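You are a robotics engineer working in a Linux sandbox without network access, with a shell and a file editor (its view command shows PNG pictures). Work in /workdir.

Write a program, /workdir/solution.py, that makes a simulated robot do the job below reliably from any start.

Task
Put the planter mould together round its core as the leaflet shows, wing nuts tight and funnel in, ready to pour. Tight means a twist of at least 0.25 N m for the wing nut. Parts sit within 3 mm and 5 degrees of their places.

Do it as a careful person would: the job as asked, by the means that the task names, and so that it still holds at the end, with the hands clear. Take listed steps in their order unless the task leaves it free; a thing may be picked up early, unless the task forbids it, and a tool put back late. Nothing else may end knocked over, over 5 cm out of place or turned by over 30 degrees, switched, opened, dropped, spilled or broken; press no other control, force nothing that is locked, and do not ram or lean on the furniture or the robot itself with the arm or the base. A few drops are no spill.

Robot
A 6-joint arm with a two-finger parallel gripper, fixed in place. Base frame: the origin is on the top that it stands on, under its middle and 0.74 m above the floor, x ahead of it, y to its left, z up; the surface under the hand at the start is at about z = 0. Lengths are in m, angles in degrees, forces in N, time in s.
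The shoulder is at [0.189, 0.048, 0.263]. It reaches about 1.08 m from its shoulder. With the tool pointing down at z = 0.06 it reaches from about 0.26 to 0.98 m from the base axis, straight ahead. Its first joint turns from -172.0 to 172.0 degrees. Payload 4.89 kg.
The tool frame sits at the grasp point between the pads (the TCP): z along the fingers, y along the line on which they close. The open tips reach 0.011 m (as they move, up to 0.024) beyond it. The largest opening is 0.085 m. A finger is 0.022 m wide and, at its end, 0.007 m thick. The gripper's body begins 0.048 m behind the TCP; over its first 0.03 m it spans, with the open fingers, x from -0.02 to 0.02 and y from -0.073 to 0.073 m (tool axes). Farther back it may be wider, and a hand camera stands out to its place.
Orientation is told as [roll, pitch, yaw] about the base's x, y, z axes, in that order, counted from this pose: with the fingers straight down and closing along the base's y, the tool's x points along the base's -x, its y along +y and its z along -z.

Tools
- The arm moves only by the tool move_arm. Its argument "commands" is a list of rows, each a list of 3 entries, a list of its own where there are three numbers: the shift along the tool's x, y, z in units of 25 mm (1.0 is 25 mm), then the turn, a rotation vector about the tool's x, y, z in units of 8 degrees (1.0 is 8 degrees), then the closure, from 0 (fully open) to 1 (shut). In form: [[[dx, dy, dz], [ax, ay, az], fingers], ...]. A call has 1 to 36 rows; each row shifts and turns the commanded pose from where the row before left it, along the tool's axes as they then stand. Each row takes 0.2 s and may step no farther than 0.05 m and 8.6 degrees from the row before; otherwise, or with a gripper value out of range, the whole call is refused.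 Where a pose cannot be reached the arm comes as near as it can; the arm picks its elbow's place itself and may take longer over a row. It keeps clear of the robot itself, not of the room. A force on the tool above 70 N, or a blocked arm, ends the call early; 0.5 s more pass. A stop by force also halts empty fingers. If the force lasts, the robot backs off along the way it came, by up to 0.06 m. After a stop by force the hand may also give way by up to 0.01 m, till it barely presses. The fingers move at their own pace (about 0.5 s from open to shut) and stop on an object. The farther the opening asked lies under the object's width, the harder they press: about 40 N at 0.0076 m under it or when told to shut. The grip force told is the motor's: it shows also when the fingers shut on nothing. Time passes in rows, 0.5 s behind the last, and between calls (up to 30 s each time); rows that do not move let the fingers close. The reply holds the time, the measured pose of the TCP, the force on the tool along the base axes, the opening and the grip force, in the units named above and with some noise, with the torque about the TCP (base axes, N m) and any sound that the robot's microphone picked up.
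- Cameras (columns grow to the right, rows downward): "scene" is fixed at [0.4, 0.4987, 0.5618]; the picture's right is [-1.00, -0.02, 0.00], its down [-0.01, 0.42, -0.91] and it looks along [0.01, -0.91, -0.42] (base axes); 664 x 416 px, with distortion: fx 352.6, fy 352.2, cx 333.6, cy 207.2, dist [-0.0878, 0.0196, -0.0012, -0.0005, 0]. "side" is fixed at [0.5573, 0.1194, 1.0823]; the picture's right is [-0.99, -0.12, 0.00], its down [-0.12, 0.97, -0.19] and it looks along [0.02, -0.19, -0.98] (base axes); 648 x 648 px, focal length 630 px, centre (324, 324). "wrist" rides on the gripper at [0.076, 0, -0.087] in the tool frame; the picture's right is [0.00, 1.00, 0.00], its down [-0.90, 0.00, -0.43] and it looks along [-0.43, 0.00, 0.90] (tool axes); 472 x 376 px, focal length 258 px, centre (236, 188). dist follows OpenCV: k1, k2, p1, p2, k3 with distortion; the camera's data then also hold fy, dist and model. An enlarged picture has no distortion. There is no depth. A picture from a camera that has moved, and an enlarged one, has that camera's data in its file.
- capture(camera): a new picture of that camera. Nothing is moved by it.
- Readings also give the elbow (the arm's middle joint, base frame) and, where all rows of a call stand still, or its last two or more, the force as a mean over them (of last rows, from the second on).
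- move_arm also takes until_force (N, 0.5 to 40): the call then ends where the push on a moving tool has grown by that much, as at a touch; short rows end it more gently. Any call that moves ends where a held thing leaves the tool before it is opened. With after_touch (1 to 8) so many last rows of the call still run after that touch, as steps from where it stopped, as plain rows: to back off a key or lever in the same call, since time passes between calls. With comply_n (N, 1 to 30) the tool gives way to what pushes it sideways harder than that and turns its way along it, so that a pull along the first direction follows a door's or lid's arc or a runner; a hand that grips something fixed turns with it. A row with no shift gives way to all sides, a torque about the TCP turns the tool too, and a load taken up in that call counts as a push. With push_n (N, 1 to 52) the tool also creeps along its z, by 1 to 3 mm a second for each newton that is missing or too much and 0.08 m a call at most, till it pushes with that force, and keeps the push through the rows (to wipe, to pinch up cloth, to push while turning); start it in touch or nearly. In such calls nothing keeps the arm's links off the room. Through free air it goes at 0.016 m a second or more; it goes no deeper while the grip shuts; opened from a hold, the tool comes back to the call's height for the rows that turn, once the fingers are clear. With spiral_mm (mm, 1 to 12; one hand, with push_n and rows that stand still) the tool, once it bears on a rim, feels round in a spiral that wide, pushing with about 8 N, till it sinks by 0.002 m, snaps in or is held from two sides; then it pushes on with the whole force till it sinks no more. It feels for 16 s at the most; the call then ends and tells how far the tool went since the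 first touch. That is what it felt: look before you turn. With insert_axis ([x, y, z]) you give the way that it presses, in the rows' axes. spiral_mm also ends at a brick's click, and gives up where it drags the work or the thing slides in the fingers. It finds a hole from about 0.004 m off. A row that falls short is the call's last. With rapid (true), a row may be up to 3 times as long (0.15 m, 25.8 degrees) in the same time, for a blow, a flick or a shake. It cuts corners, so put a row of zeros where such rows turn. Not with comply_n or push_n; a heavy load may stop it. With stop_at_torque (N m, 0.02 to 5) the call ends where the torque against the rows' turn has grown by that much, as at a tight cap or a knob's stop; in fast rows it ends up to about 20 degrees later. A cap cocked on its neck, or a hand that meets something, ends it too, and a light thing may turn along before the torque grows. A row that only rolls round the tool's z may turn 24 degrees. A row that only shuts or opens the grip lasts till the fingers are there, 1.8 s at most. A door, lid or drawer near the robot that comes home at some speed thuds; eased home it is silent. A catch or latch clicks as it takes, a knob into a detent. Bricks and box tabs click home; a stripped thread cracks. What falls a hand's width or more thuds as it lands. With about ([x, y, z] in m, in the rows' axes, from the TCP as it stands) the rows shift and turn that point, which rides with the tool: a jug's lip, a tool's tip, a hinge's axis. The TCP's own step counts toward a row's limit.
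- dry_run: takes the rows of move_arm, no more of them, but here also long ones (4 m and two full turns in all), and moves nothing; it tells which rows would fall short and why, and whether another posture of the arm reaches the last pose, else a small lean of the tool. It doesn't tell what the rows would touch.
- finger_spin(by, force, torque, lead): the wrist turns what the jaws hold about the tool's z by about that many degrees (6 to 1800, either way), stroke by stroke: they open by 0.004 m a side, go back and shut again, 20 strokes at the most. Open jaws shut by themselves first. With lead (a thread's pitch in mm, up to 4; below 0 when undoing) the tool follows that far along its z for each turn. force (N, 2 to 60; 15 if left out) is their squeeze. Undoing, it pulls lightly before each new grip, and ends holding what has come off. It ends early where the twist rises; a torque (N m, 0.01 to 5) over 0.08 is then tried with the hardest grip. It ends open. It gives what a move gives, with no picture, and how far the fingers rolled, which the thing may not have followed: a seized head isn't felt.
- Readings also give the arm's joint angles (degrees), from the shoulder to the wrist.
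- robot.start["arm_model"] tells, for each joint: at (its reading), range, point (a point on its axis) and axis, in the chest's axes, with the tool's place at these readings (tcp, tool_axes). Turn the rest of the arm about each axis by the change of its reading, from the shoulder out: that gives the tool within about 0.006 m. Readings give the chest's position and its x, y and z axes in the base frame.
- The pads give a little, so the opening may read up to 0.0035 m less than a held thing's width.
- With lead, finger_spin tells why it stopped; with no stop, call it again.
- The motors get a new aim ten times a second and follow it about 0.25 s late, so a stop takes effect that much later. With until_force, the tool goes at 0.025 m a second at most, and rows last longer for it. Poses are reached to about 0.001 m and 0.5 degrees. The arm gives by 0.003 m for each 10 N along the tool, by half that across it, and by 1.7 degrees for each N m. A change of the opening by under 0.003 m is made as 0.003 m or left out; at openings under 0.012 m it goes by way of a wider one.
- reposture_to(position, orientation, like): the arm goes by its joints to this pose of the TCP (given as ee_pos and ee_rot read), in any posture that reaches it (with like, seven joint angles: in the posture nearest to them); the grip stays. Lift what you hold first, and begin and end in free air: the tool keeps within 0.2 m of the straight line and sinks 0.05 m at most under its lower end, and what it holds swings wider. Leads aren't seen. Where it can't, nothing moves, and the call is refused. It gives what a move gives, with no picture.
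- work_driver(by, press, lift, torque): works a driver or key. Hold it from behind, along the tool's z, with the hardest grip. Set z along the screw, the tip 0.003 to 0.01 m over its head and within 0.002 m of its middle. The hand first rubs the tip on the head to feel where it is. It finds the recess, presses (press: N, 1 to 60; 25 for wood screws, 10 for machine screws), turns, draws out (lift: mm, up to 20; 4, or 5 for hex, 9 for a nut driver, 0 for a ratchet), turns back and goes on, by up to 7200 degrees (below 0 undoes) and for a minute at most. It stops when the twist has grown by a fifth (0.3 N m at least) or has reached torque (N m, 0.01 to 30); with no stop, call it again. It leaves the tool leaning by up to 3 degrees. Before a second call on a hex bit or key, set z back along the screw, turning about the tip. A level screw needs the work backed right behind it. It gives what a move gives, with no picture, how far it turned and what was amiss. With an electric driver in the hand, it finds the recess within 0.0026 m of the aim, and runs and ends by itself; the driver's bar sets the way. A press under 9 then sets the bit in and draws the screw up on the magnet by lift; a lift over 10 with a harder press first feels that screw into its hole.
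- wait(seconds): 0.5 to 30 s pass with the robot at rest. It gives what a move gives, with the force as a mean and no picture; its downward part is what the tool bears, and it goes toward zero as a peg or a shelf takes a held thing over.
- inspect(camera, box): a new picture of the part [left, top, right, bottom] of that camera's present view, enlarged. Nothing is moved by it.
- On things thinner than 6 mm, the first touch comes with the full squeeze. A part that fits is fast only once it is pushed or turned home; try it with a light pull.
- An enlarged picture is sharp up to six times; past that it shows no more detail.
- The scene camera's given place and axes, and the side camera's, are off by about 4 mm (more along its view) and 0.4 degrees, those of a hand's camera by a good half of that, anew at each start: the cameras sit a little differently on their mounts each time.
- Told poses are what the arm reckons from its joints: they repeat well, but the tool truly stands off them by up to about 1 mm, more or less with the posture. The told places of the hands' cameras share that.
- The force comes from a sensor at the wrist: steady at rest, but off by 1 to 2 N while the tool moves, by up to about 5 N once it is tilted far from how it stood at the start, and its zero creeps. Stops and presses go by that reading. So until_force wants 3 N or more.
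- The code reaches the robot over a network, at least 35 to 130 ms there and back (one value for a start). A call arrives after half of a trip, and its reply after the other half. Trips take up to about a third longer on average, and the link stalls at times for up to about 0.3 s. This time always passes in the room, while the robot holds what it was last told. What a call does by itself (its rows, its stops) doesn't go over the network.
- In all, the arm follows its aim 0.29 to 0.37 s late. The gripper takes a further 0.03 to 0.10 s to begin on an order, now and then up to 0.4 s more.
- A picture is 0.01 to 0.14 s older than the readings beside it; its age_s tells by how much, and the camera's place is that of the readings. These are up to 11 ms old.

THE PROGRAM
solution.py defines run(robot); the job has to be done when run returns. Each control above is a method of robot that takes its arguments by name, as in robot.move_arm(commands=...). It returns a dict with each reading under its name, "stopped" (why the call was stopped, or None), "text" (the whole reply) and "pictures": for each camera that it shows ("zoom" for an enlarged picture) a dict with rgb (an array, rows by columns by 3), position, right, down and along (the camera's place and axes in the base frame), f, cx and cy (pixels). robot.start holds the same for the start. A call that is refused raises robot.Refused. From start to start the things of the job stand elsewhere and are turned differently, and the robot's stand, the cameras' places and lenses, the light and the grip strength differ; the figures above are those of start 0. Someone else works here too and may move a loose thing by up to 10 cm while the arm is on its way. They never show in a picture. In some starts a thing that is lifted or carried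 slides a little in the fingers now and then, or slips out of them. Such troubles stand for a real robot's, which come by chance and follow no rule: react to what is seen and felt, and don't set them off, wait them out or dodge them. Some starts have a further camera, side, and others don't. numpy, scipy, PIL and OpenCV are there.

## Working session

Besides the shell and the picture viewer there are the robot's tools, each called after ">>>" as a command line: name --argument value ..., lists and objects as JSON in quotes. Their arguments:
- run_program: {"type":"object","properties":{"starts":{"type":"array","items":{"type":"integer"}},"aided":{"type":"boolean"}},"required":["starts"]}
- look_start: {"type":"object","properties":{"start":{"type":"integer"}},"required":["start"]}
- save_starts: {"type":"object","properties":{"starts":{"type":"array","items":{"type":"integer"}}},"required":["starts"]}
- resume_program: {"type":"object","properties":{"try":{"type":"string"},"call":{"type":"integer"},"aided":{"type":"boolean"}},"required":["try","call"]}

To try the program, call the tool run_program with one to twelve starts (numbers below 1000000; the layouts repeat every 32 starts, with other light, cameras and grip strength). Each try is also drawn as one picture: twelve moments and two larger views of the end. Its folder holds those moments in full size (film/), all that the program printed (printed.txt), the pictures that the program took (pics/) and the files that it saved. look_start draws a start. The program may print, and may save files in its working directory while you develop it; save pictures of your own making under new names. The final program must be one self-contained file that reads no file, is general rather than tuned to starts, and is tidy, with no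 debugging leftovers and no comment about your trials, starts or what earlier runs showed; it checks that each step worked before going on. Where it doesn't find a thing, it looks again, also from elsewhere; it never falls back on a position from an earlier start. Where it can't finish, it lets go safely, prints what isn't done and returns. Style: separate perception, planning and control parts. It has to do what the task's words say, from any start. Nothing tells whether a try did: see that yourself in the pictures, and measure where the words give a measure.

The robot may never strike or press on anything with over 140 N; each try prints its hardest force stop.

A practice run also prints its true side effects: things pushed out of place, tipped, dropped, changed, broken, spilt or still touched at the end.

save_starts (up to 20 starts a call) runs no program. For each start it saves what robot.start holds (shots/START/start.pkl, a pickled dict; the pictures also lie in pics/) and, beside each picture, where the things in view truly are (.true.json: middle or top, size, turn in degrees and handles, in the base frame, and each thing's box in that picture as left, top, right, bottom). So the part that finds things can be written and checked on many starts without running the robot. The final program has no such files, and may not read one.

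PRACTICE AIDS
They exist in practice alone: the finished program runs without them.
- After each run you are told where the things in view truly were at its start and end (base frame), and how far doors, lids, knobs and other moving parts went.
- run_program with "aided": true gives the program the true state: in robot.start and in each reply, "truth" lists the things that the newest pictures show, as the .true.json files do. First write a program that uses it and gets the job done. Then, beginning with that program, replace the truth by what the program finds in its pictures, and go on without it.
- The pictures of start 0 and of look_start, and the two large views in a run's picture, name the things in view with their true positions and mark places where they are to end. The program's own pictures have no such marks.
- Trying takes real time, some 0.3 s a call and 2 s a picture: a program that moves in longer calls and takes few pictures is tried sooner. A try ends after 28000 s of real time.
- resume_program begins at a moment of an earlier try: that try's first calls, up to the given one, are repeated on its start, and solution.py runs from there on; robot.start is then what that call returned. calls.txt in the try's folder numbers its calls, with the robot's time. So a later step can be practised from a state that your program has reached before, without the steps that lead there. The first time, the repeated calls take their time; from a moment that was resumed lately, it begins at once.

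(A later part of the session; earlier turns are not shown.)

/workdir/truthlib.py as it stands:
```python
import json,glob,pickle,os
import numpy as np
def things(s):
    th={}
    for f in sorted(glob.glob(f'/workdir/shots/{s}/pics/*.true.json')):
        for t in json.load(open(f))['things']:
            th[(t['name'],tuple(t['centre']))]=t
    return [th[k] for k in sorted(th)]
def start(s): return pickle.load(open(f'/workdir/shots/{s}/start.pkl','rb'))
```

>>> run_program --starts '[51,61,33,34,37,39,44,54,36,41,48,60]' --aided true

```text
start 51: the program ran to its end; ended at 804 s after 504 calls; force stops 0; side effects: none; picture: runs/023_start51/film.png
truly, at the start (base frame, m): clamping plate middle [0.151, -0.382, 0.066], turned -52.0 degrees; foot piece middle [0.235, -0.18, 0.017], turned -90.0 degrees; core middle [0.286, -0.064, 0.03], turned 86.0 degrees; side piece middle [0.299, -0.661, 0.033], turned -55.0 degrees; side piece middle [0.329, -0.555, 0.033], turned 25.0 degrees; side piece middle [0.425, -0.581, 0.033], turned 141.0 degrees; side piece middle [0.508, -0.648, 0.033], turned 121.0 degrees; collar middle [0.382, -0.221, 0.017], turned -75.0 degrees; clamp bar middle [0.331, -0.403, 0.007], turned -86.0 degrees; sprue funnel middle [0.51, -0.078, 0.024], turned 50.0 degrees; wing nut middle [0.35, -0.755, 0.008], turned 57.0 degrees; wing nut middle [0.412, -0.475, 0.008], turned 34.0 degrees
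truly, at the end (base frame, m): clamping plate middle [0.151, -0.382, 0.066], turned -52.0 degrees; foot piece middle [0.151, -0.382, 0.034], turned -142.0 degrees; core middle [0.15, -0.382, 0.069], turned 33.0 degrees; side piece middle [0.185, -0.387, 0.058], turned -53.0 degrees; side piece middle [0.117, -0.378, 0.058], turned 129.0 degrees; side piece middle [0.147, -0.415, 0.058], turned -142.0 degrees; side piece middle [0.149, -0.282, 0.034], turned -6.0 degrees; collar middle [0.382, -0.221, 0.017], turned -75.0 degrees; clamp bar middle [0.331, -0.403, 0.007], turned -86.0 degrees; sprue funnel middle [0.51, -0.078, 0.024], turned 50.0 degrees; wing nut middle [0.35, -0.755, 0.008], turned 57.0 degrees; wing nut middle [0.412, -0.475, 0.008], turned 34.0 degrees
Stopped: too many attempts failed. Not in place: side piece, collar, clamp bar, wing nut, wing nut, funnel.

start 61: the program ran to its end; ended at 1065 s after 642 calls; force stops 0; side effects: none; picture: runs/023_start61/film.png
truly, at the start (base frame, m): clamping plate middle [0.554, -0.052, 0.066], turned -166.0 degrees; foot piece middle [0.809, -0.156, 0.017], turned -165.0 degrees; core middle [0.911, -0.167, 0.03], turned 94.0 degrees; side piece middle [0.249, -0.235, 0.033], turned -147.0 degrees; side piece middle [0.359, -0.068, 0.033], turned -21.0 degrees; side piece middle [0.445, -0.213, 0.033], turned 107.0 degrees; side piece middle [0.24, -0.427, 0.033], turned 46.0 degrees; collar middle [0.742, -0.335, 0.017], turned 176.0 degrees; clamp bar middle [0.487, -0.318, 0.007], turned -179.0 degrees; sprue funnel middle [1.014, -0.237, 0.024], turned 161.0 degrees; wing nut middle [0.275, -0.332, 0.008], turned -140.0 degrees; wing nut middle [0.37, -0.371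, 0.008], turned -4.0 degrees; plaster planter middle [0.13, -0.55, 0.026], turned 180.0 degrees; plaster planter middle [0.04, -0.55, 0.026], turned -165.0 degrees; leaflet middle [0.578, -0.521, 0.133], turned -174.0 degrees
truly, at the end (base frame, m): clamping plate middle [0.554, -0.052, 0.066], turned -166.0 degrees; foot piece middle [0.554, -0.052, 0.034], turned -167.0 degrees; core middle [0.555, -0.052, 0.069], turned 121.0 degrees; side piece middle [0.572, -0.024, 0.058], turned 13.0 degrees; side piece middle [0.583, -0.069, 0.058], turned -76.0 degrees; side piece middle [0.537, -0.08, 0.058], turned -166.0 degrees; side piece middle [0.527, -0.035, 0.058], turned 103.0 degrees; collar middle [0.554, -0.052, 0.09], turned -173.0 degrees; clamp bar middle [0.554, -0.052, 0.115], turned -166.0 degrees; sprue funnel middle [0.554, -0.052, 0.132], turned 160.0 degrees; wing nut middle [0.476, -0.071, 0.133], turned 114.0 degrees; wing nut middle [0.632, -0.033, 0.133], turned 4.0 degrees; leaflet middle [0.578, -0.521, 0.133], turned -174.0 degrees
The mould is assembled, the wing nuts are tight and the funnel is in.

start 33: the program ran to its end; ended at 1122 s after 738 calls; force stops 0; side effects: pm side2 was dropped, not set down; pm side3 was dropped, not set down; pm foot was dropped, not set down; picture: runs/023_start33/film.png
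truly, at the start (base frame, m): clamping plate middle [0.476, -0.236, 0.066], turned -120.0 degrees; foot piece middle [0.309, -0.039, 0.017], turned -30.0 degrees; core middle [0.328, 0.212, 0.03], turned -27.0 degrees; side piece middle [0.524, -0.454, 0.033], turned 57.0 degrees; side piece middle [0.873, -0.441, 0.033], turned -158.0 degrees; side piece middle [0.619, -0.402, 0.033], turned 165.0 degrees; side piece middle [0.847, -0.224, 0.033], turned -11.0 degrees; collar middle [0.478, 0.052, 0.017], turned -65.0 degrees; clamp bar middle [0.72, -0.237, 0.007], turned 141.0 degrees; sprue funnel middle [0.437, 0.247, 0.024], turned 99.0 degrees; wing nut middle [0.711, -0.342, 0.008], turned 169.0 degrees; wing nut middle [0.748, -0.459, 0.008], turned 102.0 degrees; funnel rest middle [0.371, 0.138, 0.012], turned -45.0 degrees; leaflet middle [0.728, 0.086, 0.133], turned -46.0 degrees
truly, at the end (base frame, m): clamping plate middle [0.476, -0.236, 0.066], turned -120.0 degrees; foot piece middle [0.476, -0.236, 0.034], turned -120.0 degrees; core middle [0.476, -0.236, 0.069], turned -85.0 degrees; side piece middle [0.444, -0.243, 0.058], turned 151.0 degrees; side piece middle [0.873, -0.441, 0.033], turned -158.0 degrees; side piece middle [0.468, -0.204, 0.058], turned 60.0 degrees; side piece middle [0.42, -0.54, 0.013], turned 150.0 degrees; collar middle [0.478, 0.052, 0.017], turned -65.0 degrees; clamp bar middle [0.72, -0.237, 0.007], turned 141.0 degrees; sprue funnel middle [0.437, 0.247, 0.024], turned 99.0 degrees; wing nut middle [0.711, -0.342, 0.008], turned 169.0 degrees; wing nut middle [0.748, -0.459, 0.008], turned 102.0 degrees
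Stopped: too many attempts failed. Not in place: side piece, side piece, collar, clamp bar, wing nut, wing nut, funnel.

start 34: the program ran to its end; ended at 0 s after 1 calls; force stops 0; side effects: none; picture: runs/023_start34/film.png
truly, at the start (base frame, m): clamping plate middle [0.131, -0.567, 0.066], turned -169.0 degrees; foot piece middle [0.214, -0.33, 0.017], turned 105.0 degrees; core middle [0.442, -0.267, 0.03], turned -112.0 degrees; side piece middle [0.462, -0.834, 0.033], turned 164.0 degrees; side piece middle [0.393, -0.763, 0.033], turned -4.0 degrees; side piece middle [0.249, -0.715, 0.033], turned -122.0 degrees; side piece middle [0.038, -0.748, 0.033], turned 155.0 degrees; collar middle [0.343, -0.318, 0.017], turned -84.0 degrees; clamp bar middle [0.392, -0.602, 0.007], turned -96.0 degrees; sprue funnel middle [0.462, -0.12, 0.024], turned -66.0 degrees; wing nut middle [0.395, -0.444, 0.008], turned -116.0 degrees; wing nut middle [0.326, -0.485, 0.008], turned 144.0 degrees
truly, at the end (base frame, m): clamping plate middle [0.131, -0.567, 0.066], turned -169.0 degrees; foot piece middle [0.214, -0.33, 0.017], turned 105.0 degrees; core middle [0.442, -0.267, 0.03], turned -112.0 degrees; side piece middle [0.462, -0.834, 0.033], turned 164.0 degrees; side piece middle [0.393, -0.763, 0.033], turned -4.0 degrees; side piece middle [0.249, -0.715, 0.033], turned -122.0 degrees; side piece middle [0.038, -0.748, 0.033], turned 155.0 degrees; collar middle [0.343, -0.318, 0.017], turned -84.0 degrees; clamp bar middle [0.392, -0.602, 0.007], turned -96.0 degrees; sprue funnel middle [0.462, -0.12, 0.024], turned -66.0 degrees; wing nut middle [0.395, -0.444, 0.008], turned -116.0 degrees; wing nut middle [0.326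, -0.485, 0.008], turned 144.0 degrees
Stopped: too many attempts failed. Not in place: foot piece, core, side piece, side piece, side piece, side piece, collar, clamp bar, wing nut, wing nut, funnel.

start 37: the program ran to its end; ended at 0 s after 1 calls; force stops 0; side effects: none; picture: runs/023_start37/film.png
truly, at the start (base frame, m): clamping plate middle [0.265, -0.504, 0.066], turned -92.0 degrees; foot piece middle [0.183, -0.264, 0.017], turned -85.0 degrees; core middle [0.25, -0.043, 0.03], turned -71.0 degrees; side piece middle [0.295, -0.706, 0.033], turned 121.0 degrees; side piece middle [0.209, -0.824, 0.033], turned -109.0 degrees; side piece middle [0.126, -0.609, 0.033], turned 152.0 degrees; side piece middle [0.135, -0.769, 0.033], turned 94.0 degrees; collar middle [0.36, -0.287, 0.017], turned 131.0 degrees; clamp bar middle [0.385, -0.5, 0.007], turned -90.0 degrees; sprue funnel middle [0.441, -0.071, 0.024], turned -17.0 degrees; wing nut middle [0.121, -0.387, 0.008], turned -167.0 degrees; wing nut middle [0.418, -0.637, 0.008], turned -118.0 degrees
truly, at the end (base frame, m): clamping plate middle [0.265, -0.504, 0.066], turned -92.0 degrees; foot piece middle [0.183, -0.264, 0.017], turned -85.0 degrees; core middle [0.25, -0.043, 0.03], turned -71.0 degrees; side piece middle [0.295, -0.706, 0.033], turned 121.0 degrees; side piece middle [0.209, -0.824, 0.033], turned -109.0 degrees; side piece middle [0.126, -0.609, 0.033], turned 152.0 degrees; side piece middle [0.135, -0.769, 0.033], turned 94.0 degrees; collar middle [0.36, -0.287, 0.017], turned 131.0 degrees; clamp bar middle [0.385, -0.5, 0.007], turned -90.0 degrees; sprue funnel middle [0.441, -0.071, 0.024], turned -17.0 degrees; wing nut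 middle [0.121, -0.387, 0.008], turned -167.0 degrees; wing nut middle [0.418, -0.637, 0.008], turned -118.0 degrees
Stopped: too many attempts failed. Not in place: foot piece, core, side piece, side piece, side piece, side piece, collar, clamp bar, wing nut, wing nut, funnel.

start 39: the program ran to its end; ended at 1155 s after 684 calls; force stops 0; side effects: none; picture: runs/023_start39/film.png
truly, at the start (base frame, m): clamping plate middle [0.245, -0.5, 0.066], turned -90.0 degrees; foot piece middle [0.085, -0.379, 0.017], turned 178.0 degrees; core middle [0.289, -0.173, 0.03], turned -16.0 degrees; side piece middle [0.371, -0.661, 0.033], turned -23.0 degrees; side piece middle [0.29, -0.862, 0.033], turned 161.0 degrees; side piece middle [0.123, -0.652, 0.033], turned 24.0 degrees; side piece middle [0.496, -0.842, 0.033], turned -78.0 degrees; collar middle [0.281, -0.291, 0.017], turned -130.0 degrees; clamp bar middle [0.401, -0.503, 0.007], turned -95.0 degrees; sprue funnel middle [0.339, -0.139, 0.017], turned -107.0 degrees; wing nut middle [0.135, -0.763, 0.008], turned -65.0 degrees; wing nut middle [0.201, -0.646, 0.008], turned -7.0 degrees
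truly, at the end (base frame, m): clamping plate middle [0.246, -0.501, 0.066], turned -89.0 degrees; foot piece middle [0.246, -0.502, 0.034], turned -89.0 degrees; core middle [0.245, -0.502, 0.069], turned 30.0 degrees; side piece middle [0.223, -0.525, 0.058], turned -179.0 degrees; side piece middle [0.269, -0.524, 0.058], turned -89.0 degrees; side piece middle [0.222, -0.479, 0.058], turned 92.0 degrees; side piece middle [0.268, -0.477, 0.058], turned 1.0 degrees; collar middle [0.246, -0.501, 0.09], turned 141.0 degrees; clamp bar middle [0.246, -0.501, 0.115], turned -89.0 degrees; sprue funnel middle [0.245, -0.501, 0.132], turned 137.0 degrees; wing nut middle [0.245, -0.421, 0.133], turned -134.0 degrees; wing nut middle [0.248, -0.581, 0.133], turned 139.0 degrees; leaflet middle [0.579, -0.505, 0.133], turned -94.0 degrees
The mould is assembled, the wing nuts are tight and the funnel is in.

start 44: the program ran to its end; ended at 273 s after 153 calls; force stops 0; side effects: none; picture: runs/023_start44/film.png
truly, at the start (base frame, m): clamping plate middle [0.119, -0.576, 0.066], turned 105.0 degrees; foot piece middle [0.151, -0.361, 0.017], turned -88.0 degrees; core middle [0.166, -0.142, 0.03], turned 128.0 degrees; side piece middle [0.157, -0.768, 0.033], turned 13.0 degrees; side piece middle [0.28, -0.779, 0.033], turned 128.0 degrees; side piece middle [0.399, -0.84, 0.033], turned 132.0 degrees; side piece middle [0.057, -0.787, 0.033], turned -96.0 degrees; collar middle [0.283, -0.316, 0.017], turned -97.0 degrees; clamp bar middle [0.308, -0.549, 0.007], turned -100.0 degrees; sprue funnel middle [0.384, -0.136, 0.024], turned -31.0 degrees; wing nut middle [0.268, -0.701, 0.008], turned -102.0 degrees; wing nut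 middle [0.115, -0.854, 0.008], turned 170.0 degrees; leaflet middle [0.529, -0.551, 0.133], turned -86.0 degrees; funnel rest middle [0.31, -0.215, 0.012], turned -90.0 degrees
truly, at the end (base frame, m): clamping plate middle [0.119, -0.576, 0.066], turned 105.0 degrees; foot piece middle [0.119, -0.575, 0.034], turned -75.0 degrees; core middle [0.135, -0.507, 0.038], turned 180.0 degrees; side piece middle [0.157, -0.768, 0.033], turned 13.0 degrees; side piece middle [0.28, -0.779, 0.033], turned 128.0 degrees; side piece middle [0.399, -0.84, 0.033], turned 132.0 degrees; side piece middle [0.057, -0.787, 0.033], turned -96.0 degrees; collar middle [0.283, -0.316, 0.017], turned -97.0 degrees; clamp bar middle [0.308, -0.549, 0.007], turned -100.0 degrees; sprue funnel middle [0.384, -0.136, 0.024], turned -31.0 degrees; wing nut middle [0.268, -0.701, 0.008], turned -102.0 degrees; wing nut middle [0.115, -0.854, 0.008], turned 170.0 degrees
Stopped: too many attempts failed. Not in place: core, side piece, side piece, side piece, side piece, collar, clamp bar, wing nut, wing nut, funnel.

start 54: the program ran to its end; ended at 218 s after 134 calls; force stops 0; side effects: none; picture: runs/023_start54/film.png
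truly, at the start (base frame, m): clamping plate middle [0.528, -0.198, 0.066], turned 3.0 degrees; foot piece middle [0.749, -0.133, 0.017], turned 77.0 degrees; core middle [0.876, -0.175, 0.03], turned -6.0 degrees; side piece middle [0.621, -0.066, 0.033], turned -3.0 degrees; side piece middle [0.197, -0.17, 0.033], turned 58.0 degrees; side piece middle [0.384, -0.334, 0.033], turned 132.0 degrees; side piece middle [0.353, -0.228, 0.033], turned 143.0 degrees; collar middle [0.765, -0.289, 0.017], turned -179.0 degrees; clamp bar middle [0.589, -0.346, 0.007], turned 21.0 degrees; sprue funnel middle [1.037, -0.277, 0.024], turned 96.0 degrees; wing nut middle [0.2, -0.287, 0.008], turned 84.0 degrees; wing nut middle [0.236, -0.343, 0.008], turned -163.0 degrees
truly, at the end (base frame, m): clamping plate middle [0.528, -0.198, 0.066], turned 3.0 degrees; foot piece middle [0.561, -0.087, 0.016], turned -126.0 degrees; core middle [0.876, -0.175, 0.03], turned -6.0 degrees; side piece middle [0.667, -0.041, 0.013], turned -55.0 degrees; side piece middle [0.197, -0.17, 0.033], turned 58.0 degrees; side piece middle [0.384, -0.334, 0.033], turned 132.0 degrees; side piece middle [0.353, -0.228, 0.033], turned 143.0 degrees; collar middle [0.765, -0.289, 0.017], turned -179.0 degrees; clamp bar middle [0.589, -0.346, 0.007], turned 21.0 degrees; sprue funnel middle [1.037, -0.277, 0.024], turned 96.0 degrees; wing nut middle [0.2, -0.287, 0.008], turned 84.0 degrees; wing nut middle [0.236, -0.343, 0.008], turned -163.0 degrees
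Stopped: too many attempts failed. Not in place: foot piece, core, side piece, side piece, side piece, side piece, collar, clamp bar, wing nut, wing nut, funnel.

start 36: the program ran to its end; ended at 190 s after 126 calls; force stops 0; side effects: none; picture: runs/023_start36/film.png
truly, at the start (base frame, m): clamping plate middle [0.173, -0.533, 0.066], turned -12.0 degrees; foot piece middle [0.168, -0.322, 0.017], turned -91.0 degrees; core middle [0.168, -0.21, 0.03], turned 82.0 degrees; side piece middle [0.077, -0.864, 0.033], turned -103.0 degrees; side piece middle [0.246, -0.801, 0.033], turned 126.0 degrees; side piece middle [0.358, -0.702, 0.033], turned 45.0 degrees; side piece middle [0.431, -0.86, 0.033], turned 136.0 degrees; collar middle [0.352, -0.35, 0.017], turned -126.0 degrees; clamp bar middle [0.407, -0.553, 0.007], turned -88.0 degrees; sprue funnel middle [0.527, -0.199, 0.024], turned -30.0 degrees; wing nut middle [0.428, -0.777, 0.008], turned -51.0 degrees; wing nut middle [0.026, -0.698, 0.008], turned 129.0 degrees; funnel rest middle [0.36, -0.215, 0.012], turned -90.0 degrees; leaflet middle [0.583, -0.527, 0.133], turned -90.0 degrees
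truly, at the end (base frame, m): clamping plate middle [0.173, -0.533, 0.066], turned -12.0 degrees; foot piece middle [0.176, -0.52, 0.036], turned -103.0 degrees; core middle [0.168, -0.21, 0.03], turned 82.0 degrees; side piece middle [0.077, -0.864, 0.033], turned -103.0 degrees; side piece middle [0.246, -0.801, 0.033], turned 126.0 degrees; side piece middle [0.358, -0.702, 0.033], turned 45.0 degrees; side piece middle [0.431, -0.86, 0.033], turned 136.0 degrees; collar middle [0.352, -0.35, 0.017], turned -126.0 degrees; clamp bar middle [0.407, -0.553, 0.007], turned -88.0 degrees; sprue funnel middle [0.527, -0.199, 0.024], turned -30.0 degrees; wing nut middle [0.428, -0.777, 0.008], turned -51.0 degrees; wing nut middle [0.026, -0.698, 0.008], turned 129.0 degrees
Stopped: too many attempts failed. Not in place: foot piece, core, side piece, side piece, side piece, side piece, collar, clamp bar, wing nut, wing nut, funnel.

start 41: the program ran to its end; ended at 902 s after 585 calls; force stops 0; side effects: none; picture: runs/023_start41/film.png
truly, at the start (base frame, m): clamping plate middle [0.536, -0.125, 0.066], turned -101.0 degrees; foot piece middle [0.755, -0.078, 0.017], turned -139.0 degrees; core middle [0.949, -0.424, 0.03], turned 106.0 degrees; side piece middle [0.389, 0.029, 0.033], turned -111.0 degrees; side piece middle [0.289, -0.112, 0.033], turned 52.0 degrees; side piece middle [0.356, -0.238, 0.033], turned 90.0 degrees; side piece middle [0.288, -0.233, 0.033], turned 68.0 degrees; collar middle [0.758, -0.334, 0.017], turned -65.0 degrees; clamp bar middle [0.566, -0.357, 0.007], turned 13.0 degrees; sprue funnel middle [0.961, -0.174, 0.024], turned 119.0 degrees; wing nut middle [0.133, -0.307, 0.008],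 turned -158.0 degrees; wing nut middle [0.19, -0.247, 0.008], turned 25.0 degrees
truly, at the end (base frame, m): clamping plate middle [0.535, -0.125, 0.066], turned -101.0 degrees; foot piece middle [0.535, -0.124, 0.034], turned 169.0 degrees; core middle [0.535, -0.124, 0.069], turned 170.0 degrees; side piece middle [0.508, -0.143, 0.058], turned 168.0 degrees; side piece middle [0.554, -0.152, 0.058], turned -102.0 degrees; side piece middle [0.517, -0.097, 0.058], turned 79.0 degrees; side piece middle [0.562, -0.106, 0.058], turned -11.0 degrees; collar middle [0.535, -0.125, 0.09], turned -81.0 degrees; clamp bar middle [0.534, -0.125, 0.115], turned 79.0 degrees; sprue funnel middle [0.534, -0.125, 0.132], turned 108.0 degrees; wing nut middle [0.551, -0.046, 0.133], turned -95.0 degrees; wing nut middle [0.52, -0.203, 0.133], turned 153.0 degrees
The mould is assembled, the wing nuts are tight and the funnel is in.

start 48: the program ran to its end; ended at 867 s after 510 calls; force stops 0; side effects: none; picture: runs/023_start48/film.png
truly, at the start (base frame, m): clamping plate middle [0.294, 0.592, 0.067], turned -102.0 degrees; foot piece middle [0.072, 0.358, 0.017], turned -92.0 degrees; core middle [0.304, 0.389, 0.03], turned 80.0 degrees; side piece middle [-0.024, 0.885, 0.033], turned -101.0 degrees; side piece middle [0.042, 0.697, 0.033], turned 18.0 degrees; side piece middle [0.079, 0.79, 0.033], turned -5.0 degrees; side piece middle [0.066, 0.888, 0.033], turned -143.0 degrees; collar middle [-0.02, 0.224, 0.017], turned 13.0 degrees; clamp bar middle [0.095, 0.543, 0.007], turned -108.0 degrees; sprue funnel middle [0.193, 0.36, 0.024], turned 50.0 degrees; wing nut middle [0.218, 0.938, 0.008], turned 57.0 degrees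; wing nut middle [0.407, 0.869, 0.008], turned 47.0 degrees; leaflet middle [-0.133, 0.525, 0.133], turned 88.0 degrees; funnel rest middle [0.09, 0.215, 0.012], turned 90.0 degrees
truly, at the end (base frame, m): clamping plate middle [0.291, 0.591, 0.067], turned -101.0 degrees; foot piece middle [0.291, 0.592, 0.034], turned -101.0 degrees; core middle [0.291, 0.592, 0.069], turned 96.0 degrees; side piece middle [0.319, 0.61, 0.058], turned -11.0 degrees; side piece middle [0.273, 0.619, 0.058], turned 79.0 degrees; side piece middle [0.264, 0.574, 0.058], turned 169.0 degrees; side piece middle [0.309, 0.565, 0.058], turned -101.0 degrees; collar middle [0.292, 0.592, 0.09], turned -30.0 degrees; clamp bar middle [0.291, 0.592, 0.115], turned -101.0 degrees; sprue funnel middle [0.292, 0.592, 0.132], turned 53.0 degrees; wing nut middle [0.307, 0.669, 0.133], turned -146.0 degrees; wing nut middle [0.275, 0.513, 0.133], turned -145.0 degrees; leaflet middle [-0.133, 0.525, 0.133], turned 88.0 degrees
The mould is assembled, the wing nuts are tight and the funnel is in.

start 60: the program ran to its end; ended at 1157 s after 565 calls; force stops 0; side effects: none; picture: runs/023_start60/film.png
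truly, at the start (base frame, m): clamping plate middle [0.526, 0.149, 0.066], turned 94.0 degrees; foot piece middle [0.354, 0.181, 0.017], turned 20.0 degrees; core middle [0.159, 0.183, 0.03], turned -70.0 degrees; side piece middle [0.905, 0.332, 0.033], turned 54.0 degrees; side piece middle [0.697, 0.136, 0.033], turned 82.0 degrees; side piece middle [0.941, 0.173, 0.033], turned -175.0 degrees; side piece middle [0.799, 0.178, 0.033], turned 36.0 degrees; collar middle [0.356, 0.363, 0.017], turned 170.0 degrees; clamp bar middle [0.558, 0.374, 0.007], turned 10.0 degrees; sprue funnel middle [0.122, 0.399, 0.024], turned 82.0 degrees; wing nut middle [0.791, 0.274, 0.008], turned -173.0 degrees; wing nut middle [0.769, 0.1, 0.008], turned -1.0 degrees
truly, at the end (base frame, m): clamping plate middle [0.526, 0.148, 0.066], turned 94.0 degrees; foot piece middle [0.526, 0.148, 0.034], turned 4.0 degrees; core middle [0.527, 0.148, 0.069], turned -68.0 degrees; side piece middle [0.552, 0.126, 0.058], turned -86.0 degrees; side piece middle [0.502, 0.169, 0.058], turned 94.0 degrees; side piece middle [0.549, 0.172, 0.058], turned 4.0 degrees; side piece middle [0.506, 0.123, 0.058], turned -176.0 degrees; collar middle [0.527, 0.148, 0.09], turned 160.0 degrees; clamp bar middle [0.526, 0.148, 0.115], turned -86.0 degrees; sprue funnel middle [0.122, 0.399, 0.024], turned 82.0 degrees; wing nut middle [0.62, 0.287, 0.008], turned 122.0 degrees; wing nut middle [0.532, 0.069, 0.133], turned -162.0 degrees; leaflet middle [0.625, 0.54, 0.133], turned -2.0 degrees; funnel rest middle [0.215, 0.31, 0.012], turned 0.0 degrees
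Stopped: too many attempts failed. Not in place: wing nut, funnel.
```

```bash
cd /workdir; cat runs/023_start34/log.txt | cut -c1-250; cat runs/023_start37/log.txt | cut -c1-250; cat whyroute.py; cat lg.sh ctx.sh
```

```text
   0     0    0 focus collar /workdir/runs/023_start34
   1     0    3  NO ROUTE [   6. -634.  271.] [ 217. -335.  540.] [np.float64(-5.9), 30.0]
   1     0    3 ## Trying again: no free way.
   1     0    6  NO ROUTE [   6. -634.  271.] [ 217. -335.  540.] [np.float64(-5.9), 30.0]
   1     0    6 ## Trying again: no free way.
   1     0   10  NO ROUTE [   6. -634.  271.] [ 217. -335.  540.] [np.float64(-5.9), 30.0]
   1     0   10 ## Trying again: no free way.
   1     0   10 ## Stopped: too many attempts failed. Not in place: foot piece, core, side piece, side piece, side piece, side piece, collar, clamp bar, wing nut, wing nut, funnel.
   1     0   10 end
   0     0    0 focus side piece /workdir/runs/023_start37
   1     0    3  NO ROUTE [ -53. -559.  435.] [ 178. -351.  540.] [np.float64(-39.9), 30.0]
   1     0    3 ## Trying again: no free way.
   1     0    5  NO ROUTE [ -53. -559.  435.] [ 178. -351.  540.] [np.float64(-39.9), 30.0]
   1     0    5 ## Trying again: no free way.
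   1     0    8  NO ROUTE [ -53. -559.  435.] [ 178. -351.  540.] [np.float64(-39.9), 30.0]
   1     0    8 ## Trying again: no free way.
   1     0    8 ## Stopped: too many attempts failed. Not in place: foot piece, core, side piece, side piece, side piece, side piece, collar, clamp bar, wing nut, wing nut, funnel.
   1     0    8 end
import sys,pickle
exec(open('dev/load.py').read())
import truthlib
f=sys.argv[1]; s=int(f.split('start')[1].split('/')[0])
K=Kinematics(truthlib.start(s%32))
d=pickle.load(open(f,'rb'))
sp=Space(K,[d['cloud'][len(PLINTH_POINTS)+len(PLINTH_EDGES):]],d['wall'])
def parts(joints,opening,load):
    self=sp
    tool, links = K.chain(joints)
    near = self.cloud[self.tree.query_ball_point(apply(tool, np.array([0.01, 0, -0.06])), 0.125)]
    corners = apply(tool, box_corners(*hand_boxes(opening)))
    hand = np.minimum(distances_to_hand(apply(inverse(tool), near), opening), corners[..., 2].min(axis=1))
    normal, offset = self.wall
    starts, ends, radii = (column[2:] for column in links)
    r=dict(fing=hand[:2].min(),hand=hand[2:].min(),wall=offset - (corners @ normal).max(),
       links=distance_to_links(self.sparse, starts, ends, radii + self.ELBOW_ROOM),plinth=distance_to_links(PLINTH_POINTS, starts, ends, radii + 0.003),
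       pole=distance_to_links(POLE[None], starts[2:3] * (1, 1, 0), ends[2:3] * (1, 1, 0), 0.09),floor=np.min(np.minimum(starts[:, 2], ends[:, 2]) - radii) - 0.01,
       lwall=np.min(offset - np.maximum(starts @ normal, ends @ normal) - radii) - 0.01,self1=distance_to_links(corners.reshape(-1, 3), *(column[:5] for column in links)) - 0.005,
       self2=distance_to_links(np.array([starts[-1], ends[-1]]), *(column[:4] for column in links)) - 0.055)
    low,high=K.swing(joints[1]); r['swing']=min(joints[0]-low,high-joints[0])/1e3
    if load is not None:
        P=apply(tool,load); r['load']=self.tree.query(P)[0].min(); r['loadz']=P[:,2].min()
    return {k:round(float(v)*1e3,1) for k,v in r.items() if v<0.03}
for n in 'ab':
    q=K.solve(d[n],0,0); print(n,(d[n][:3,3]*1e3).round(),'tilt %.0f'%angle_between(d[n][:3,2],-UP),q if q is None else (q.round(),K.swing(q[1]),parts(q,d['opening'],d['load'])))
print('opening',d['opening'],'wall',d['wall'])
R=Router(sp,d['opening'],d['load']); print('route',R.route(d['a'],d['b']) is not None)
if len(sys.argv)>2:
  for n in 'ab':
    for lv in (0.002,0.005,0.01,0.02,0.03,0.06,0.09,0.13,0.18,0.25):
        q=K.solve(shift(z=lv)@d[n],0,0); print(n,lv,q if q is None else (q.round(),parts(q,d['opening'],d['load'])))
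#!/bin/bash
# lg.sh run from to [width]: log lines by call number
awk -v a=$2 -v b=$3 '$1>=a && $1<=b' runs/$1/log.txt | sed -E 's/ +/ /g; s/\| .*//; s/stopped in row//; s/the force on the tool changed.*/touch/' | cut -c1-${4:-170}
#!/bin/bash
# ctx.sh run nth before [after] [width]: log lines before the nth '##'
n=$(grep -n "##" runs/$1/log.txt | sed -n "$2p" | cut -d: -f1)
sed -n "$((n-$3)),$((n+${4:-0}))p" runs/$1/log.txt | sed -E "s/^ *([0-9]+) +[0-9]+ +[0-9]+/\1/; s/ +/ /g; s/\| .*//; s/stopped in row//; s/the force on the tool changed.*/touch/; s/\{'stop_at_torque': 0.15\}/T/; s/\{'until_force': ([0-9]+)\}/U\1/; s/off //; s/Trying again: //" | cut -c1-${5:-130}
```

```bash
cd /workdir && for s in 51 61 33 39 44 54 36 41 48 60; do echo "=== $s"; grep -E "DROPPED|##|STRAY|plan NONE|NO ROUTE" runs/023_start$s/log.txt | cut -c1-170 | sed 's/Trying again: //' | awk '{k=$4 $5 $6 $7 $8 $9; if (seen[k]++<2) print}' | head -24; done
```

```text
=== 51
  82   123   27 DROPPED foot piece low [((150, -382, 34), 0)] plate [ 150. -383.   67.]
  82   123   27 ## the foot piece slipped out of the fingers.
 147   230   37 ## the fingers did not close on the side piece as planned.
 451   702  115 DROPPED side piece low [((185, -387, 58), 0), ((117, -378, 58), 0), ((147, -415, 58), 0), ((149, -282, 34), 90)] plate [ 151. -383.   67.]
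 451   702  115 ## the side piece slipped out of the fingers.
 460   716  117 ## the side piece does not sit in its place.
 472   733  129   STRAY o153 4 0.78 side@149,-283,34 y-3 r2 tilt 89 middle [ 150. -283.   47.]
 477   745  130  plan NONE 76
 477   745  130 ## there is no way to take the side piece.
 479   750  131  plan NONE 76
 479   750  131 ## there is no way to take the side piece.
 503   801  139 ## Stopped: too many attempts failed. Not in place: side piece, collar, clamp bar, wing nut, wing nut, funnel.
=== 61
 120   169   28 ## stopped on the way: stopped in row 7: the held thing left the tool; the commanded pose is now the measured one.
 162   230   35 ## the fingers did not close on the side piece as planned.
 323   495   59 DROPPED clamp bar high [((554, -53, 115), 0)] plate [554. -53.  66.]
 323   495   59 ## the clamp bar slipped out of the fingers.
 339   522   61 ## the fingers did not close on the wing nut as planned.
 354   554   65 ## stopped on the way: stopped in row 15: the held thing left the tool; the commanded pose is now the measured one.
 377   597   69 DROPPED wing nut low [((275, -332, 8), 97), ((632, -33, 141), 0)] plate [554. -53.  66.]
 377   597   69 ## the wing nut slipped out of the fingers.
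 604   995   79 DROPPED funnel way [((582, -60, 146), 0)] plate [554. -52.  66.]
 604   995   79 ## the funnel slipped out of the fingers.
 613  1007   80 ## the funnel does not sit in its place.
 625  1023   94   STRAY o142 4 0.96 funn@582,-61,145 y85 r0 tilt 0 middle [578. -52. 162.]
 641  1062   95 ## The mould is assembled, the wing nuts are tight and the funnel is in.
=== 33
  75   114   22 DROPPED foot piece high [((476, -236, 34), 0)] plate [ 477. -235.   67.]
  75   114   22 ## the foot piece slipped out of the fingers.
 116   173   27 DROPPED side piece high [((524, -454, 33), 0), ((873, -441, 33), 0), ((378, -182, 13), 90), ((847, -224, 33), 0)] plate [ 477. -235.   66.]
 116   173   27 ## the side piece slipped out of the fingers.
 125   185   28 ## the side piece does not sit in its place.
 166   251   37 DROPPED side piece high [((524, -454, 33), 0), ((873, -441, 33), 0), ((450, -164, 37), 101), ((847, -224, 33), 0)] plate [ 476. -234.   66.]
 166   251   37 ## the side piece slipped out of the fingers.
 175   261   38 ## the side piece does not sit in its place.
 187   278   49   STRAY o064 4 0.85 side@451,-162,37 y-96 r3 tilt 100 middle [ 449. -162.   48.]
 276   436   59 ## stopped on the way: stopped in row 16: the held thing left the tool; the commanded pose is now the measured one.
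 302   470   65 ## the side piece has slid too far in the fingers.
 335   515   70 ## the side piece has slid too far in the fingers.
 611   914  117 ## stopped on the way: stopped in row 9: the held thing left the tool; the commanded pose is now the measured one.
 737  1118  146 ## Stopped: too many attempts failed. Not in place: side piece, side piece, collar, clamp bar, wing nut, wing nut, funnel.
=== 39
 103   156   32 DROPPED core way [((262, -438, 55), 21)] plate [ 245. -500.   66.]
 103   156   32 ## the core slipped out of the fingers.
 124   191   43   STRAY o039 4 0.45 core@261,-449,31 y19 r1 tilt 155 middle [ 261. -461.   36.]
 143   232   51   STRAY o044 4 0.00 core@69,-393,-22 y-111 r0 tilt 14 middle [  76. -379.   16.]
 178   290   66   STRAY o052 4 0.84 core@262,-439,55 y46 r0 tilt 21 middle [ 260. -460.   39.]
 217   364   70 DROPPED side piece high [((371, -661, 33), 0), ((290, -862, 33), 0), ((224, -482, 59), 14), ((496, -842, 33), 0)] plate [ 245. -501.   66.]
 217   364   70 ## the side piece slipped out of the fingers.
 226   376   71 ## the side piece does not sit in its place.
 237   394   81   STRAY o073 4 0.86 side@224,-483,59 y138 r0 tilt 14 middle [ 225. -484.   62.]
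 251   426   82 DROPPED side piece low [((371, -661, 33), 0), ((290, -862, 33), 0), ((221, -478, 58), 0), ((496, -842, 33), 0)] plate [ 245. -501.   66.]
 251   426   82 ## the side piece slipped out of the fingers.
 415   682  105 DROPPED wing nut way [((135, -763, 8), 96), ((152, -673, 8), 96)] plate [ 245. -501.   67.]
 415   682  105 ## the wing nut slipped out of the fingers.
 433   706  108 ## the fingers did not close on the wing nut as planned.
 683  1150  122 ## The mould is assembled, the wing nuts are tight and the funnel is in.
=== 44
  72   110   27 DROPPED foot piece low [((119, -576, 34), 0)] plate [ 118. -575.   66.]
  72   110   27 ## the foot piece slipped out of the fingers.
  88   131   35   STRAY o030 4 0.73 core@165,-141,30 y-134 r0 tilt 0 middle [ 165. -141.   21.]
 101   161   36 DROPPED core way [((135, -507, 38), 114)] plate [ 118. -575.   66.]
 101   161   36 ## the core slipped out of the fingers.
 111   178   37 ## the core does not sit in its place.
 122   197   47   STRAY o041 4 0.87 core@134,-506,39 y13 r0 tilt 113 middle [ 134. -531.   45.]
 124   212   48  plan NONE 18
 124   212   48 ## there is no way to take the core.
 126   214   48  plan NONE 18
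 126   214   48 ## there is no way to take the core.
 152   270   55 ## Stopped: too many attempts failed. Not in place: core, side piece, side piece, side piece, side piece, collar, clamp bar, wing nut, wing nut, funnel.
=== 54
  90   134   29 DROPPED foot piece way [((561, -87, 16), 155)] plate [ 528. -199.   66.]
  90   134   29 ## the foot piece slipped out of the fingers.
 103   150   36   STRAY o034 4 0.92 foot@561,-87,16 y-34 r0 tilt 155 middle [561. -86.  39.]
 105   156   36  plan NONE 0
 105   156   36 ## there is no way to take the foot piece.
 107   161   37  plan NONE 0
 107   161   37 ## there is no way to take the foot piece.
 133   215   42 ## Stopped: too many attempts failed. Not in place: foot piece, core, side piece, side piece, side piece, side piece, collar, clamp bar, wing nut, wing nu
=== 36
  77   106   29 DROPPED foot piece way [((176, -520, 36), 3)] plate [ 174. -532.   66.]
  77   106   29 ## the foot piece slipped out of the fingers.
  86   119   30 ## the foot piece does not sit in its place.
  97   134   39   STRAY o034 4 0.94 foot@178,-518,10 y-13 r0 tilt 177 middle [ 179. -519.   47.]
  99   144   40  plan NONE 0
  99   144   40 ## there is no way to take the foot piece.
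 101   146   40  plan NONE 0
 101   146   40 ## there is no way to take the foot piece.
 125   187   45 ## Stopped: too many attempts failed. Not in place: foot piece, core, side piece, side piece, side piece, side piece, collar, clamp bar, wing nut, wing nu
=== 41
  97   132   25 DROPPED core low [((536, -124, 69), 0)] plate [ 535. -126.   66.]
  97   132   25 ## the core slipped out of the fingers.
 136   183   30 ## stopped on the way: stopped in row 8: the held thing left the tool; the commanded pose is now the measured one.
 265   369   47 DROPPED collar low [((536, -125, 90), 0)] plate [ 535. -125.   66.]
 265   369   47 ## the collar slipped out of the fingers.
 314   445   54 DROPPED wing nut high [((133, -307, 8), 97), ((566, -299, 12), 0)] plate [ 535. -126.   66.]
 314   445   54 ## the wing nut slipped out of the fingers.
 325   465   56 ## the wing nut is not on its stud.
 345   495   60 DROPPED wing nut low [((133, -307, 8), 97), ((521, -204, 141), 0)] plate [ 534. -126.   66.]
 345   495   60 ## the wing nut slipped out of the fingers.
 584   897   72 ## The mould is assembled, the wing nuts are tight and the funnel is in.
=== 48
  77   113   27 DROPPED foot piece low [((293, 592, 34), 0)] plate [294. 591.  66.]
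  77   113   27 ## the foot piece slipped out of the fingers.
 116   178   31 DROPPED side piece way [((-24, 885, 33), 0), ((197, 634, 33), 0), ((79, 790, 33), 0), ((66, 888, 33), 0)] plate [294. 590.  66.]
 116   178   31 ## the side piece slipped out of the fingers.
 261   385   52 DROPPED clamp bar high [((294, 592, 115), 0)] plate [294. 591.  67.]
 261   385   52 ## the clamp bar slipped out of the fingers.
 284   437   56 DROPPED wing nut low [((218, 938, 8), 96), ((276, 513, 141), 0)] plate [294. 591.  67.]
 284   437   56 ## the wing nut slipped out of the fingers.
 399   664   60 ## the wing nut slipped out of the fingers.
 509   864   65 ## The mould is assembled, the wing nuts are tight and the funnel is in.
=== 60
 113   170   30 DROPPED side piece high [((905, 332, 33), 0), ((511, 174, 65), 43), ((941, 173, 33), 0), ((799, 178, 33), 0)] plate [527. 148.  66.]
 113   170   30 ## the side piece slipped out of the fingers.
 122   181   31 ## the side piece does not sit in its place.
 136   208   43   STRAY o049 4 0.93 side@512,172,65 y113 r0 tilt 42 middle [510. 171.  65.]
 150   241   44 DROPPED side piece way [((905, 332, 33), 0), ((569, 236, 34), 90), ((941, 173, 33), 0), ((799, 178, 33), 0)] plate [526. 147.  66.]
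 150   241   44 ## the side piece slipped out of the fingers.
 161   256   54   STRAY o055 4 0.93 side@569,234,34 y-86 r2 tilt 90 middle [569. 233.  49.]
 226   369   61 ## the fingers did not close on the side piece as planned.
 265   424   79   STRAY o092 4 0.93 side@502,168,58 y140 r0 tilt 0 middle [511. 154.  74.]
 267   434   86  NO ROUTE [502. 168. 130.] [551. 126. 187.] [np.float64(0.3), np.float64(17.9)]
 274   462   88 ## the hand met something on its way to the side piece.
 276   463   95  NO ROUTE [502. 168. 130.] [551. 126. 187.] [np.float64(0.2), np.float64(17.9)]
 276   463  122  NO ROUTE [502. 168. 130.] [ 580. -100.   88.] [np.float64(0.2), np.float64(8.0)]
 276   463  128  NO ROUTE [502. 168. 130.] [ 580. -100.   88.] [np.float64(0.2), np.float64(8.0)]
 276   463  162  plan NONE 539
 276   463  162 ## there is no way to take the side piece.
 278   497  232  plan NONE 539
 278   497  232 ## there is no way to take the side piece.
 312   625  307 ## the hand met something on its way to the side piece.
 338   680  325  NO ROUTE [502. 168. 130.] [548. 172. 187.] [np.float64(0.3), np.float64(17.2)]
 338   680  334  NO ROUTE [502. 168. 130.] [548. 172. 187.] [np.float64(0.3), np.float64(17.2)]
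 338   680  402  plan NONE 676
 340   711  487  plan NONE 676
 563  1154  593 DROPPED wing nut way [((620, 287, 8), 96), ((532, 69, 133), 0)] plate [527. 147.  66.]
```

```bash
cd /workdir && cat src/d_kinematics.py; cat truthlib.py; python3 whyroute.py runs/023_start34/route001.pkl; python3 whyroute.py runs/023_start37/route001.pkl; ls runs/023_start37 shots | head -60 | tr '\n' ' '
```

```text
# ======================================================================================
# Planning: the arm's kinematics
# ======================================================================================

TOOL_DOWN = frame(np.diag([-1.0, 1.0, -1.0]))


class Kinematics:
    """Closed-form model of the six-joint arm in its elbow-up posture; angles in degrees."""

    FOLDED = 160.5

    def __init__(self, start):
        model, used = start["arm_model"], [0, 1, 3, 4, 5, 6]
        point, axis = np.array(model["point"])[used], np.array(model["axis"])[used]
        self.limits = np.array(model["range"])[used]
        self.base = point[0] + start["chest position"]
        flat = point - np.outer(point @ axis[1], axis[1])
        self.upper, self.fore = np.linalg.norm(flat[2] - flat[1]), np.linalg.norm(flat[3] - flat[2])
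        self.aside = (point[5] - point[0]) @ axis[1]
        self.link = (point[4] - point[5]) @ axis[4]
        self.tool = (model["tcp"] - point[4]) @ axis[5]

    @staticmethod
    def _plane(azimuth):
        c, s = np.cos(azimuth), np.sin(azimuth)
        return np.array([c, s, 0.0]), np.array([-s, c, 0.0])

    @staticmethod
    def swing(shoulder):
        """How far the first joint may turn either way before the arm meets the pole behind it."""
        return (np.interp(shoulder, [21, 27, 33, 38, 43, 50, 55], [-106, -108.5, -112, -114.5, -118, -127, -148]),
                np.interp(shoulder, [-30, -14, -12, -3, 4], [60, 74, 81, 105, 121]))

    def chain(self, q):
        """The tool pose, and the arm's links as capsules: (starts, ends, radii)."""
        q1, q2, q3, q4, q5, q6 = np.radians(q)
        ahead, left = self._plane(q1)
        elbow = self.base + self.upper * (ahead * np.sin(q2) + UP * np.cos(q2))
        wrist = elbow + self.fore * (ahead * np.sin(q2 + q3) + UP * np.cos(q2 + q3))
        pitch = q2 + q3 - q4
        out, down = ahead * np.cos(pitch) - UP * np.sin(pitch), -ahead * np.sin(pitch) - UP * np.cos(pitch)
        knuckle = wrist + self.aside * left
        centre = knuckle + self.link * out
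        z = down * np.sin(q5) + left * np.cos(q5)
        x = -out * np.cos(q6) - cross(z, out) * np.sin(q6)
        pose = frame(np.stack([x, cross(z, x), z], axis=1), centre + self.tool * z)
        links = [(self.base - 0.15 * UP, self.base, 0.07),
                 (self.base, self.base + 0.15 * left, 0.07),
                 (self.base + 0.138 * left, elbow + 0.138 * left, 0.06),
                 (elbow + 0.15 * left, elbow, 0.065),
                 (elbow, wrist, 0.05),
                 (wrist - 0.02 * left, knuckle, 0.046),
                 (knuckle - 0.025 * out, centre, 0.046),
                 (centre - 0.025 * z, centre + 0.13 * z, 0.044)]
        return pose, tuple(np.array(column) for column in zip(*links))

    def solve(self, pose, margin=3.0, bend=12.0):
        """Joint angles for a tool pose; None where it is out of reach or near a joint's end."""
        x, z = pose[:3, 0], pose[:3, 2]
        centre = pose[:3, 3] - self.tool * z - self.base
        radius = np.hypot(centre[0], centre[1])
        if radius < 1.15 * self.aside:
            return None
        q1 = np.arctan2(centre[1], centre[0]) - np.arcsin(self.aside / radius)
        ahead, left = self._plane(q1)
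        if abs(z @ left) > 0.93:
            return None
        pitch = np.arctan2(-z @ ahead, -z[2])
        out = ahead * np.cos(pitch) - UP * np.sin(pitch)
        far, high = centre @ ahead - self.link * np.cos(pitch), centre[2] + self.link * np.sin(pitch)
        cosine = (far ** 2 + high ** 2 - self.upper ** 2 - self.fore ** 2) / (2 * self.upper * self.fore)
        if not np.cos(np.radians(self.FOLDED - bend / 4)) < cosine < np.cos(np.radians(bend)):
            return None
        q3 = np.arccos(cosine)
        q2 = np.arctan2(far, high) - np.arctan2(self.fore * np.sin(q3), self.upper + self.fore * cosine)
        q = np.degrees([q1, q2, q3, q2 + q3 - pitch, np.arccos(z @ left), np.arctan2(-x @ cross(z, out), -x @ out)])
        inside = np.all(q > self.limits[:, 0] + margin) and np.all(q < self.limits[:, 1] - margin)
        return q if inside else None
import json,glob,pickle,os
import numpy as np
def things(s):
    th={}
    for f in sorted(glob.glob(f'/workdir/shots/{s}/pics/*.true.json')):
        for t in json.load(open(f))['things']:
            th[(t['name'],tuple(t['centre']))]=t
    return [th[k] for k in sorted(th)]
def start(s): return pickle.load(open(f'/workdir/shots/{s}/start.pkl','rb'))
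a [   6. -634.  271.] tilt 0 (array([-107.,   22.,   90.,  112.,   90., -107.]), (np.float64(-106.3197179147035), np.float64(121.0)), {'pole': -5.8, 'swing': -0.7})
b [ 217. -335.  540.] tilt 4 (array([-85., -15.,  88.,  69.,  91., -20.]), (np.float64(-106.0), np.float64(72.91010537929759)), {'swing': 20.9})
opening 0.0853 wall (array([1., 0., 0.]), 9.0)
route False
a [ -53. -559.  435.] tilt 0 (array([-115.,    8.,   82.,   91.,   90., -115.]), (np.float64(-106.0), np.float64(121.0)), {'pole': -34.9, 'swing': -9.0})
b [ 178. -351.  540.] tilt 4 (array([-92., -15.,  88.,  69.,  91., -20.]), (np.float64(-106.0), np.float64(72.93755283258163)), {'swing': 14.3})
opening 0.0853 wall (array([1., 0., 0.]), 9.0)
route False
runs/023_start37: calls.txt film film.png log.txt pics printed.txt route001.pkl solution.py  shots: 0 1 10 11 12 13 14 15 16 17 18 19 2 20 21 22 23 24 25 26 27 28 29 3 30 31 4 5 6 7 8 9 
```

>>> save_starts --starts '[34,37,66,69,98,101,35,38,40,42,43,45,46,47,49,50,52,53,55,56]'

```text
shots/34: start.pkl, pics/000_scene.true.json, pics/000_wrist.true.json, pics/000_side.true.json
shots/37: start.pkl, pics/000_scene.true.json, pics/000_wrist.true.json, pics/000_side.true.json
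shots/66: start.pkl, pics/000_scene.true.json, pics/000_wrist.true.json, pics/000_side.true.json
shots/69: start.pkl, pics/000_scene.true.json, pics/000_wrist.true.json, pics/000_side.true.json
shots/98: start.pkl, pics/000_scene.true.json, pics/000_wrist.true.json, pics/000_side.true.json
shots/101: start.pkl, pics/000_scene.true.json, pics/000_wrist.true.json, pics/000_side.true.json
shots/35: start.pkl, pics/000_scene.true.json, pics/000_wrist.true.json, pics/000_side.true.json
shots/38: start.pkl, pics/000_scene.true.json, pics/000_wrist.true.json, pics/000_side.true.json
shots/40: start.pkl, pics/000_scene.true.json, pics/000_wrist.true.json, pics/000_side.true.json
shots/42: start.pkl, pics/000_scene.true.json, pics/000_wrist.true.json, pics/000_side.true.json
shots/43: start.pkl, pics/000_scene.true.json, pics/000_wrist.true.json, pics/000_side.true.json
shots/45: start.pkl, pics/000_scene.true.json, pics/000_wrist.true.json, pics/000_side.true.json
shots/46: start.pkl, pics/000_scene.true.json, pics/000_wrist.true.json, pics/000_side.true.json
shots/47: start.pkl, pics/000_scene.true.json, pics/000_wrist.true.json, pics/000_side.true.json
shots/49: start.pkl, pics/000_scene.true.json, pics/000_wrist.true.json, pics/000_side.true.json
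shots/50: start.pkl, pics/000_scene.true.json, pics/000_wrist.true.json, pics/000_side.true.json
shots/52: start.pkl, pics/000_scene.true.json, pics/000_wrist.true.json, pics/000_side.true.json
shots/53: start.pkl, pics/000_scene.true.json, pics/000_wrist.true.json, pics/000_side.true.json
shots/55: start.pkl, pics/000_scene.true.json, pics/000_wrist.true.json, pics/000_side.true.json
shots/56: start.pkl, pics/000_scene.true.json, pics/000_wrist.true.json, pics/000_side.true.json
```

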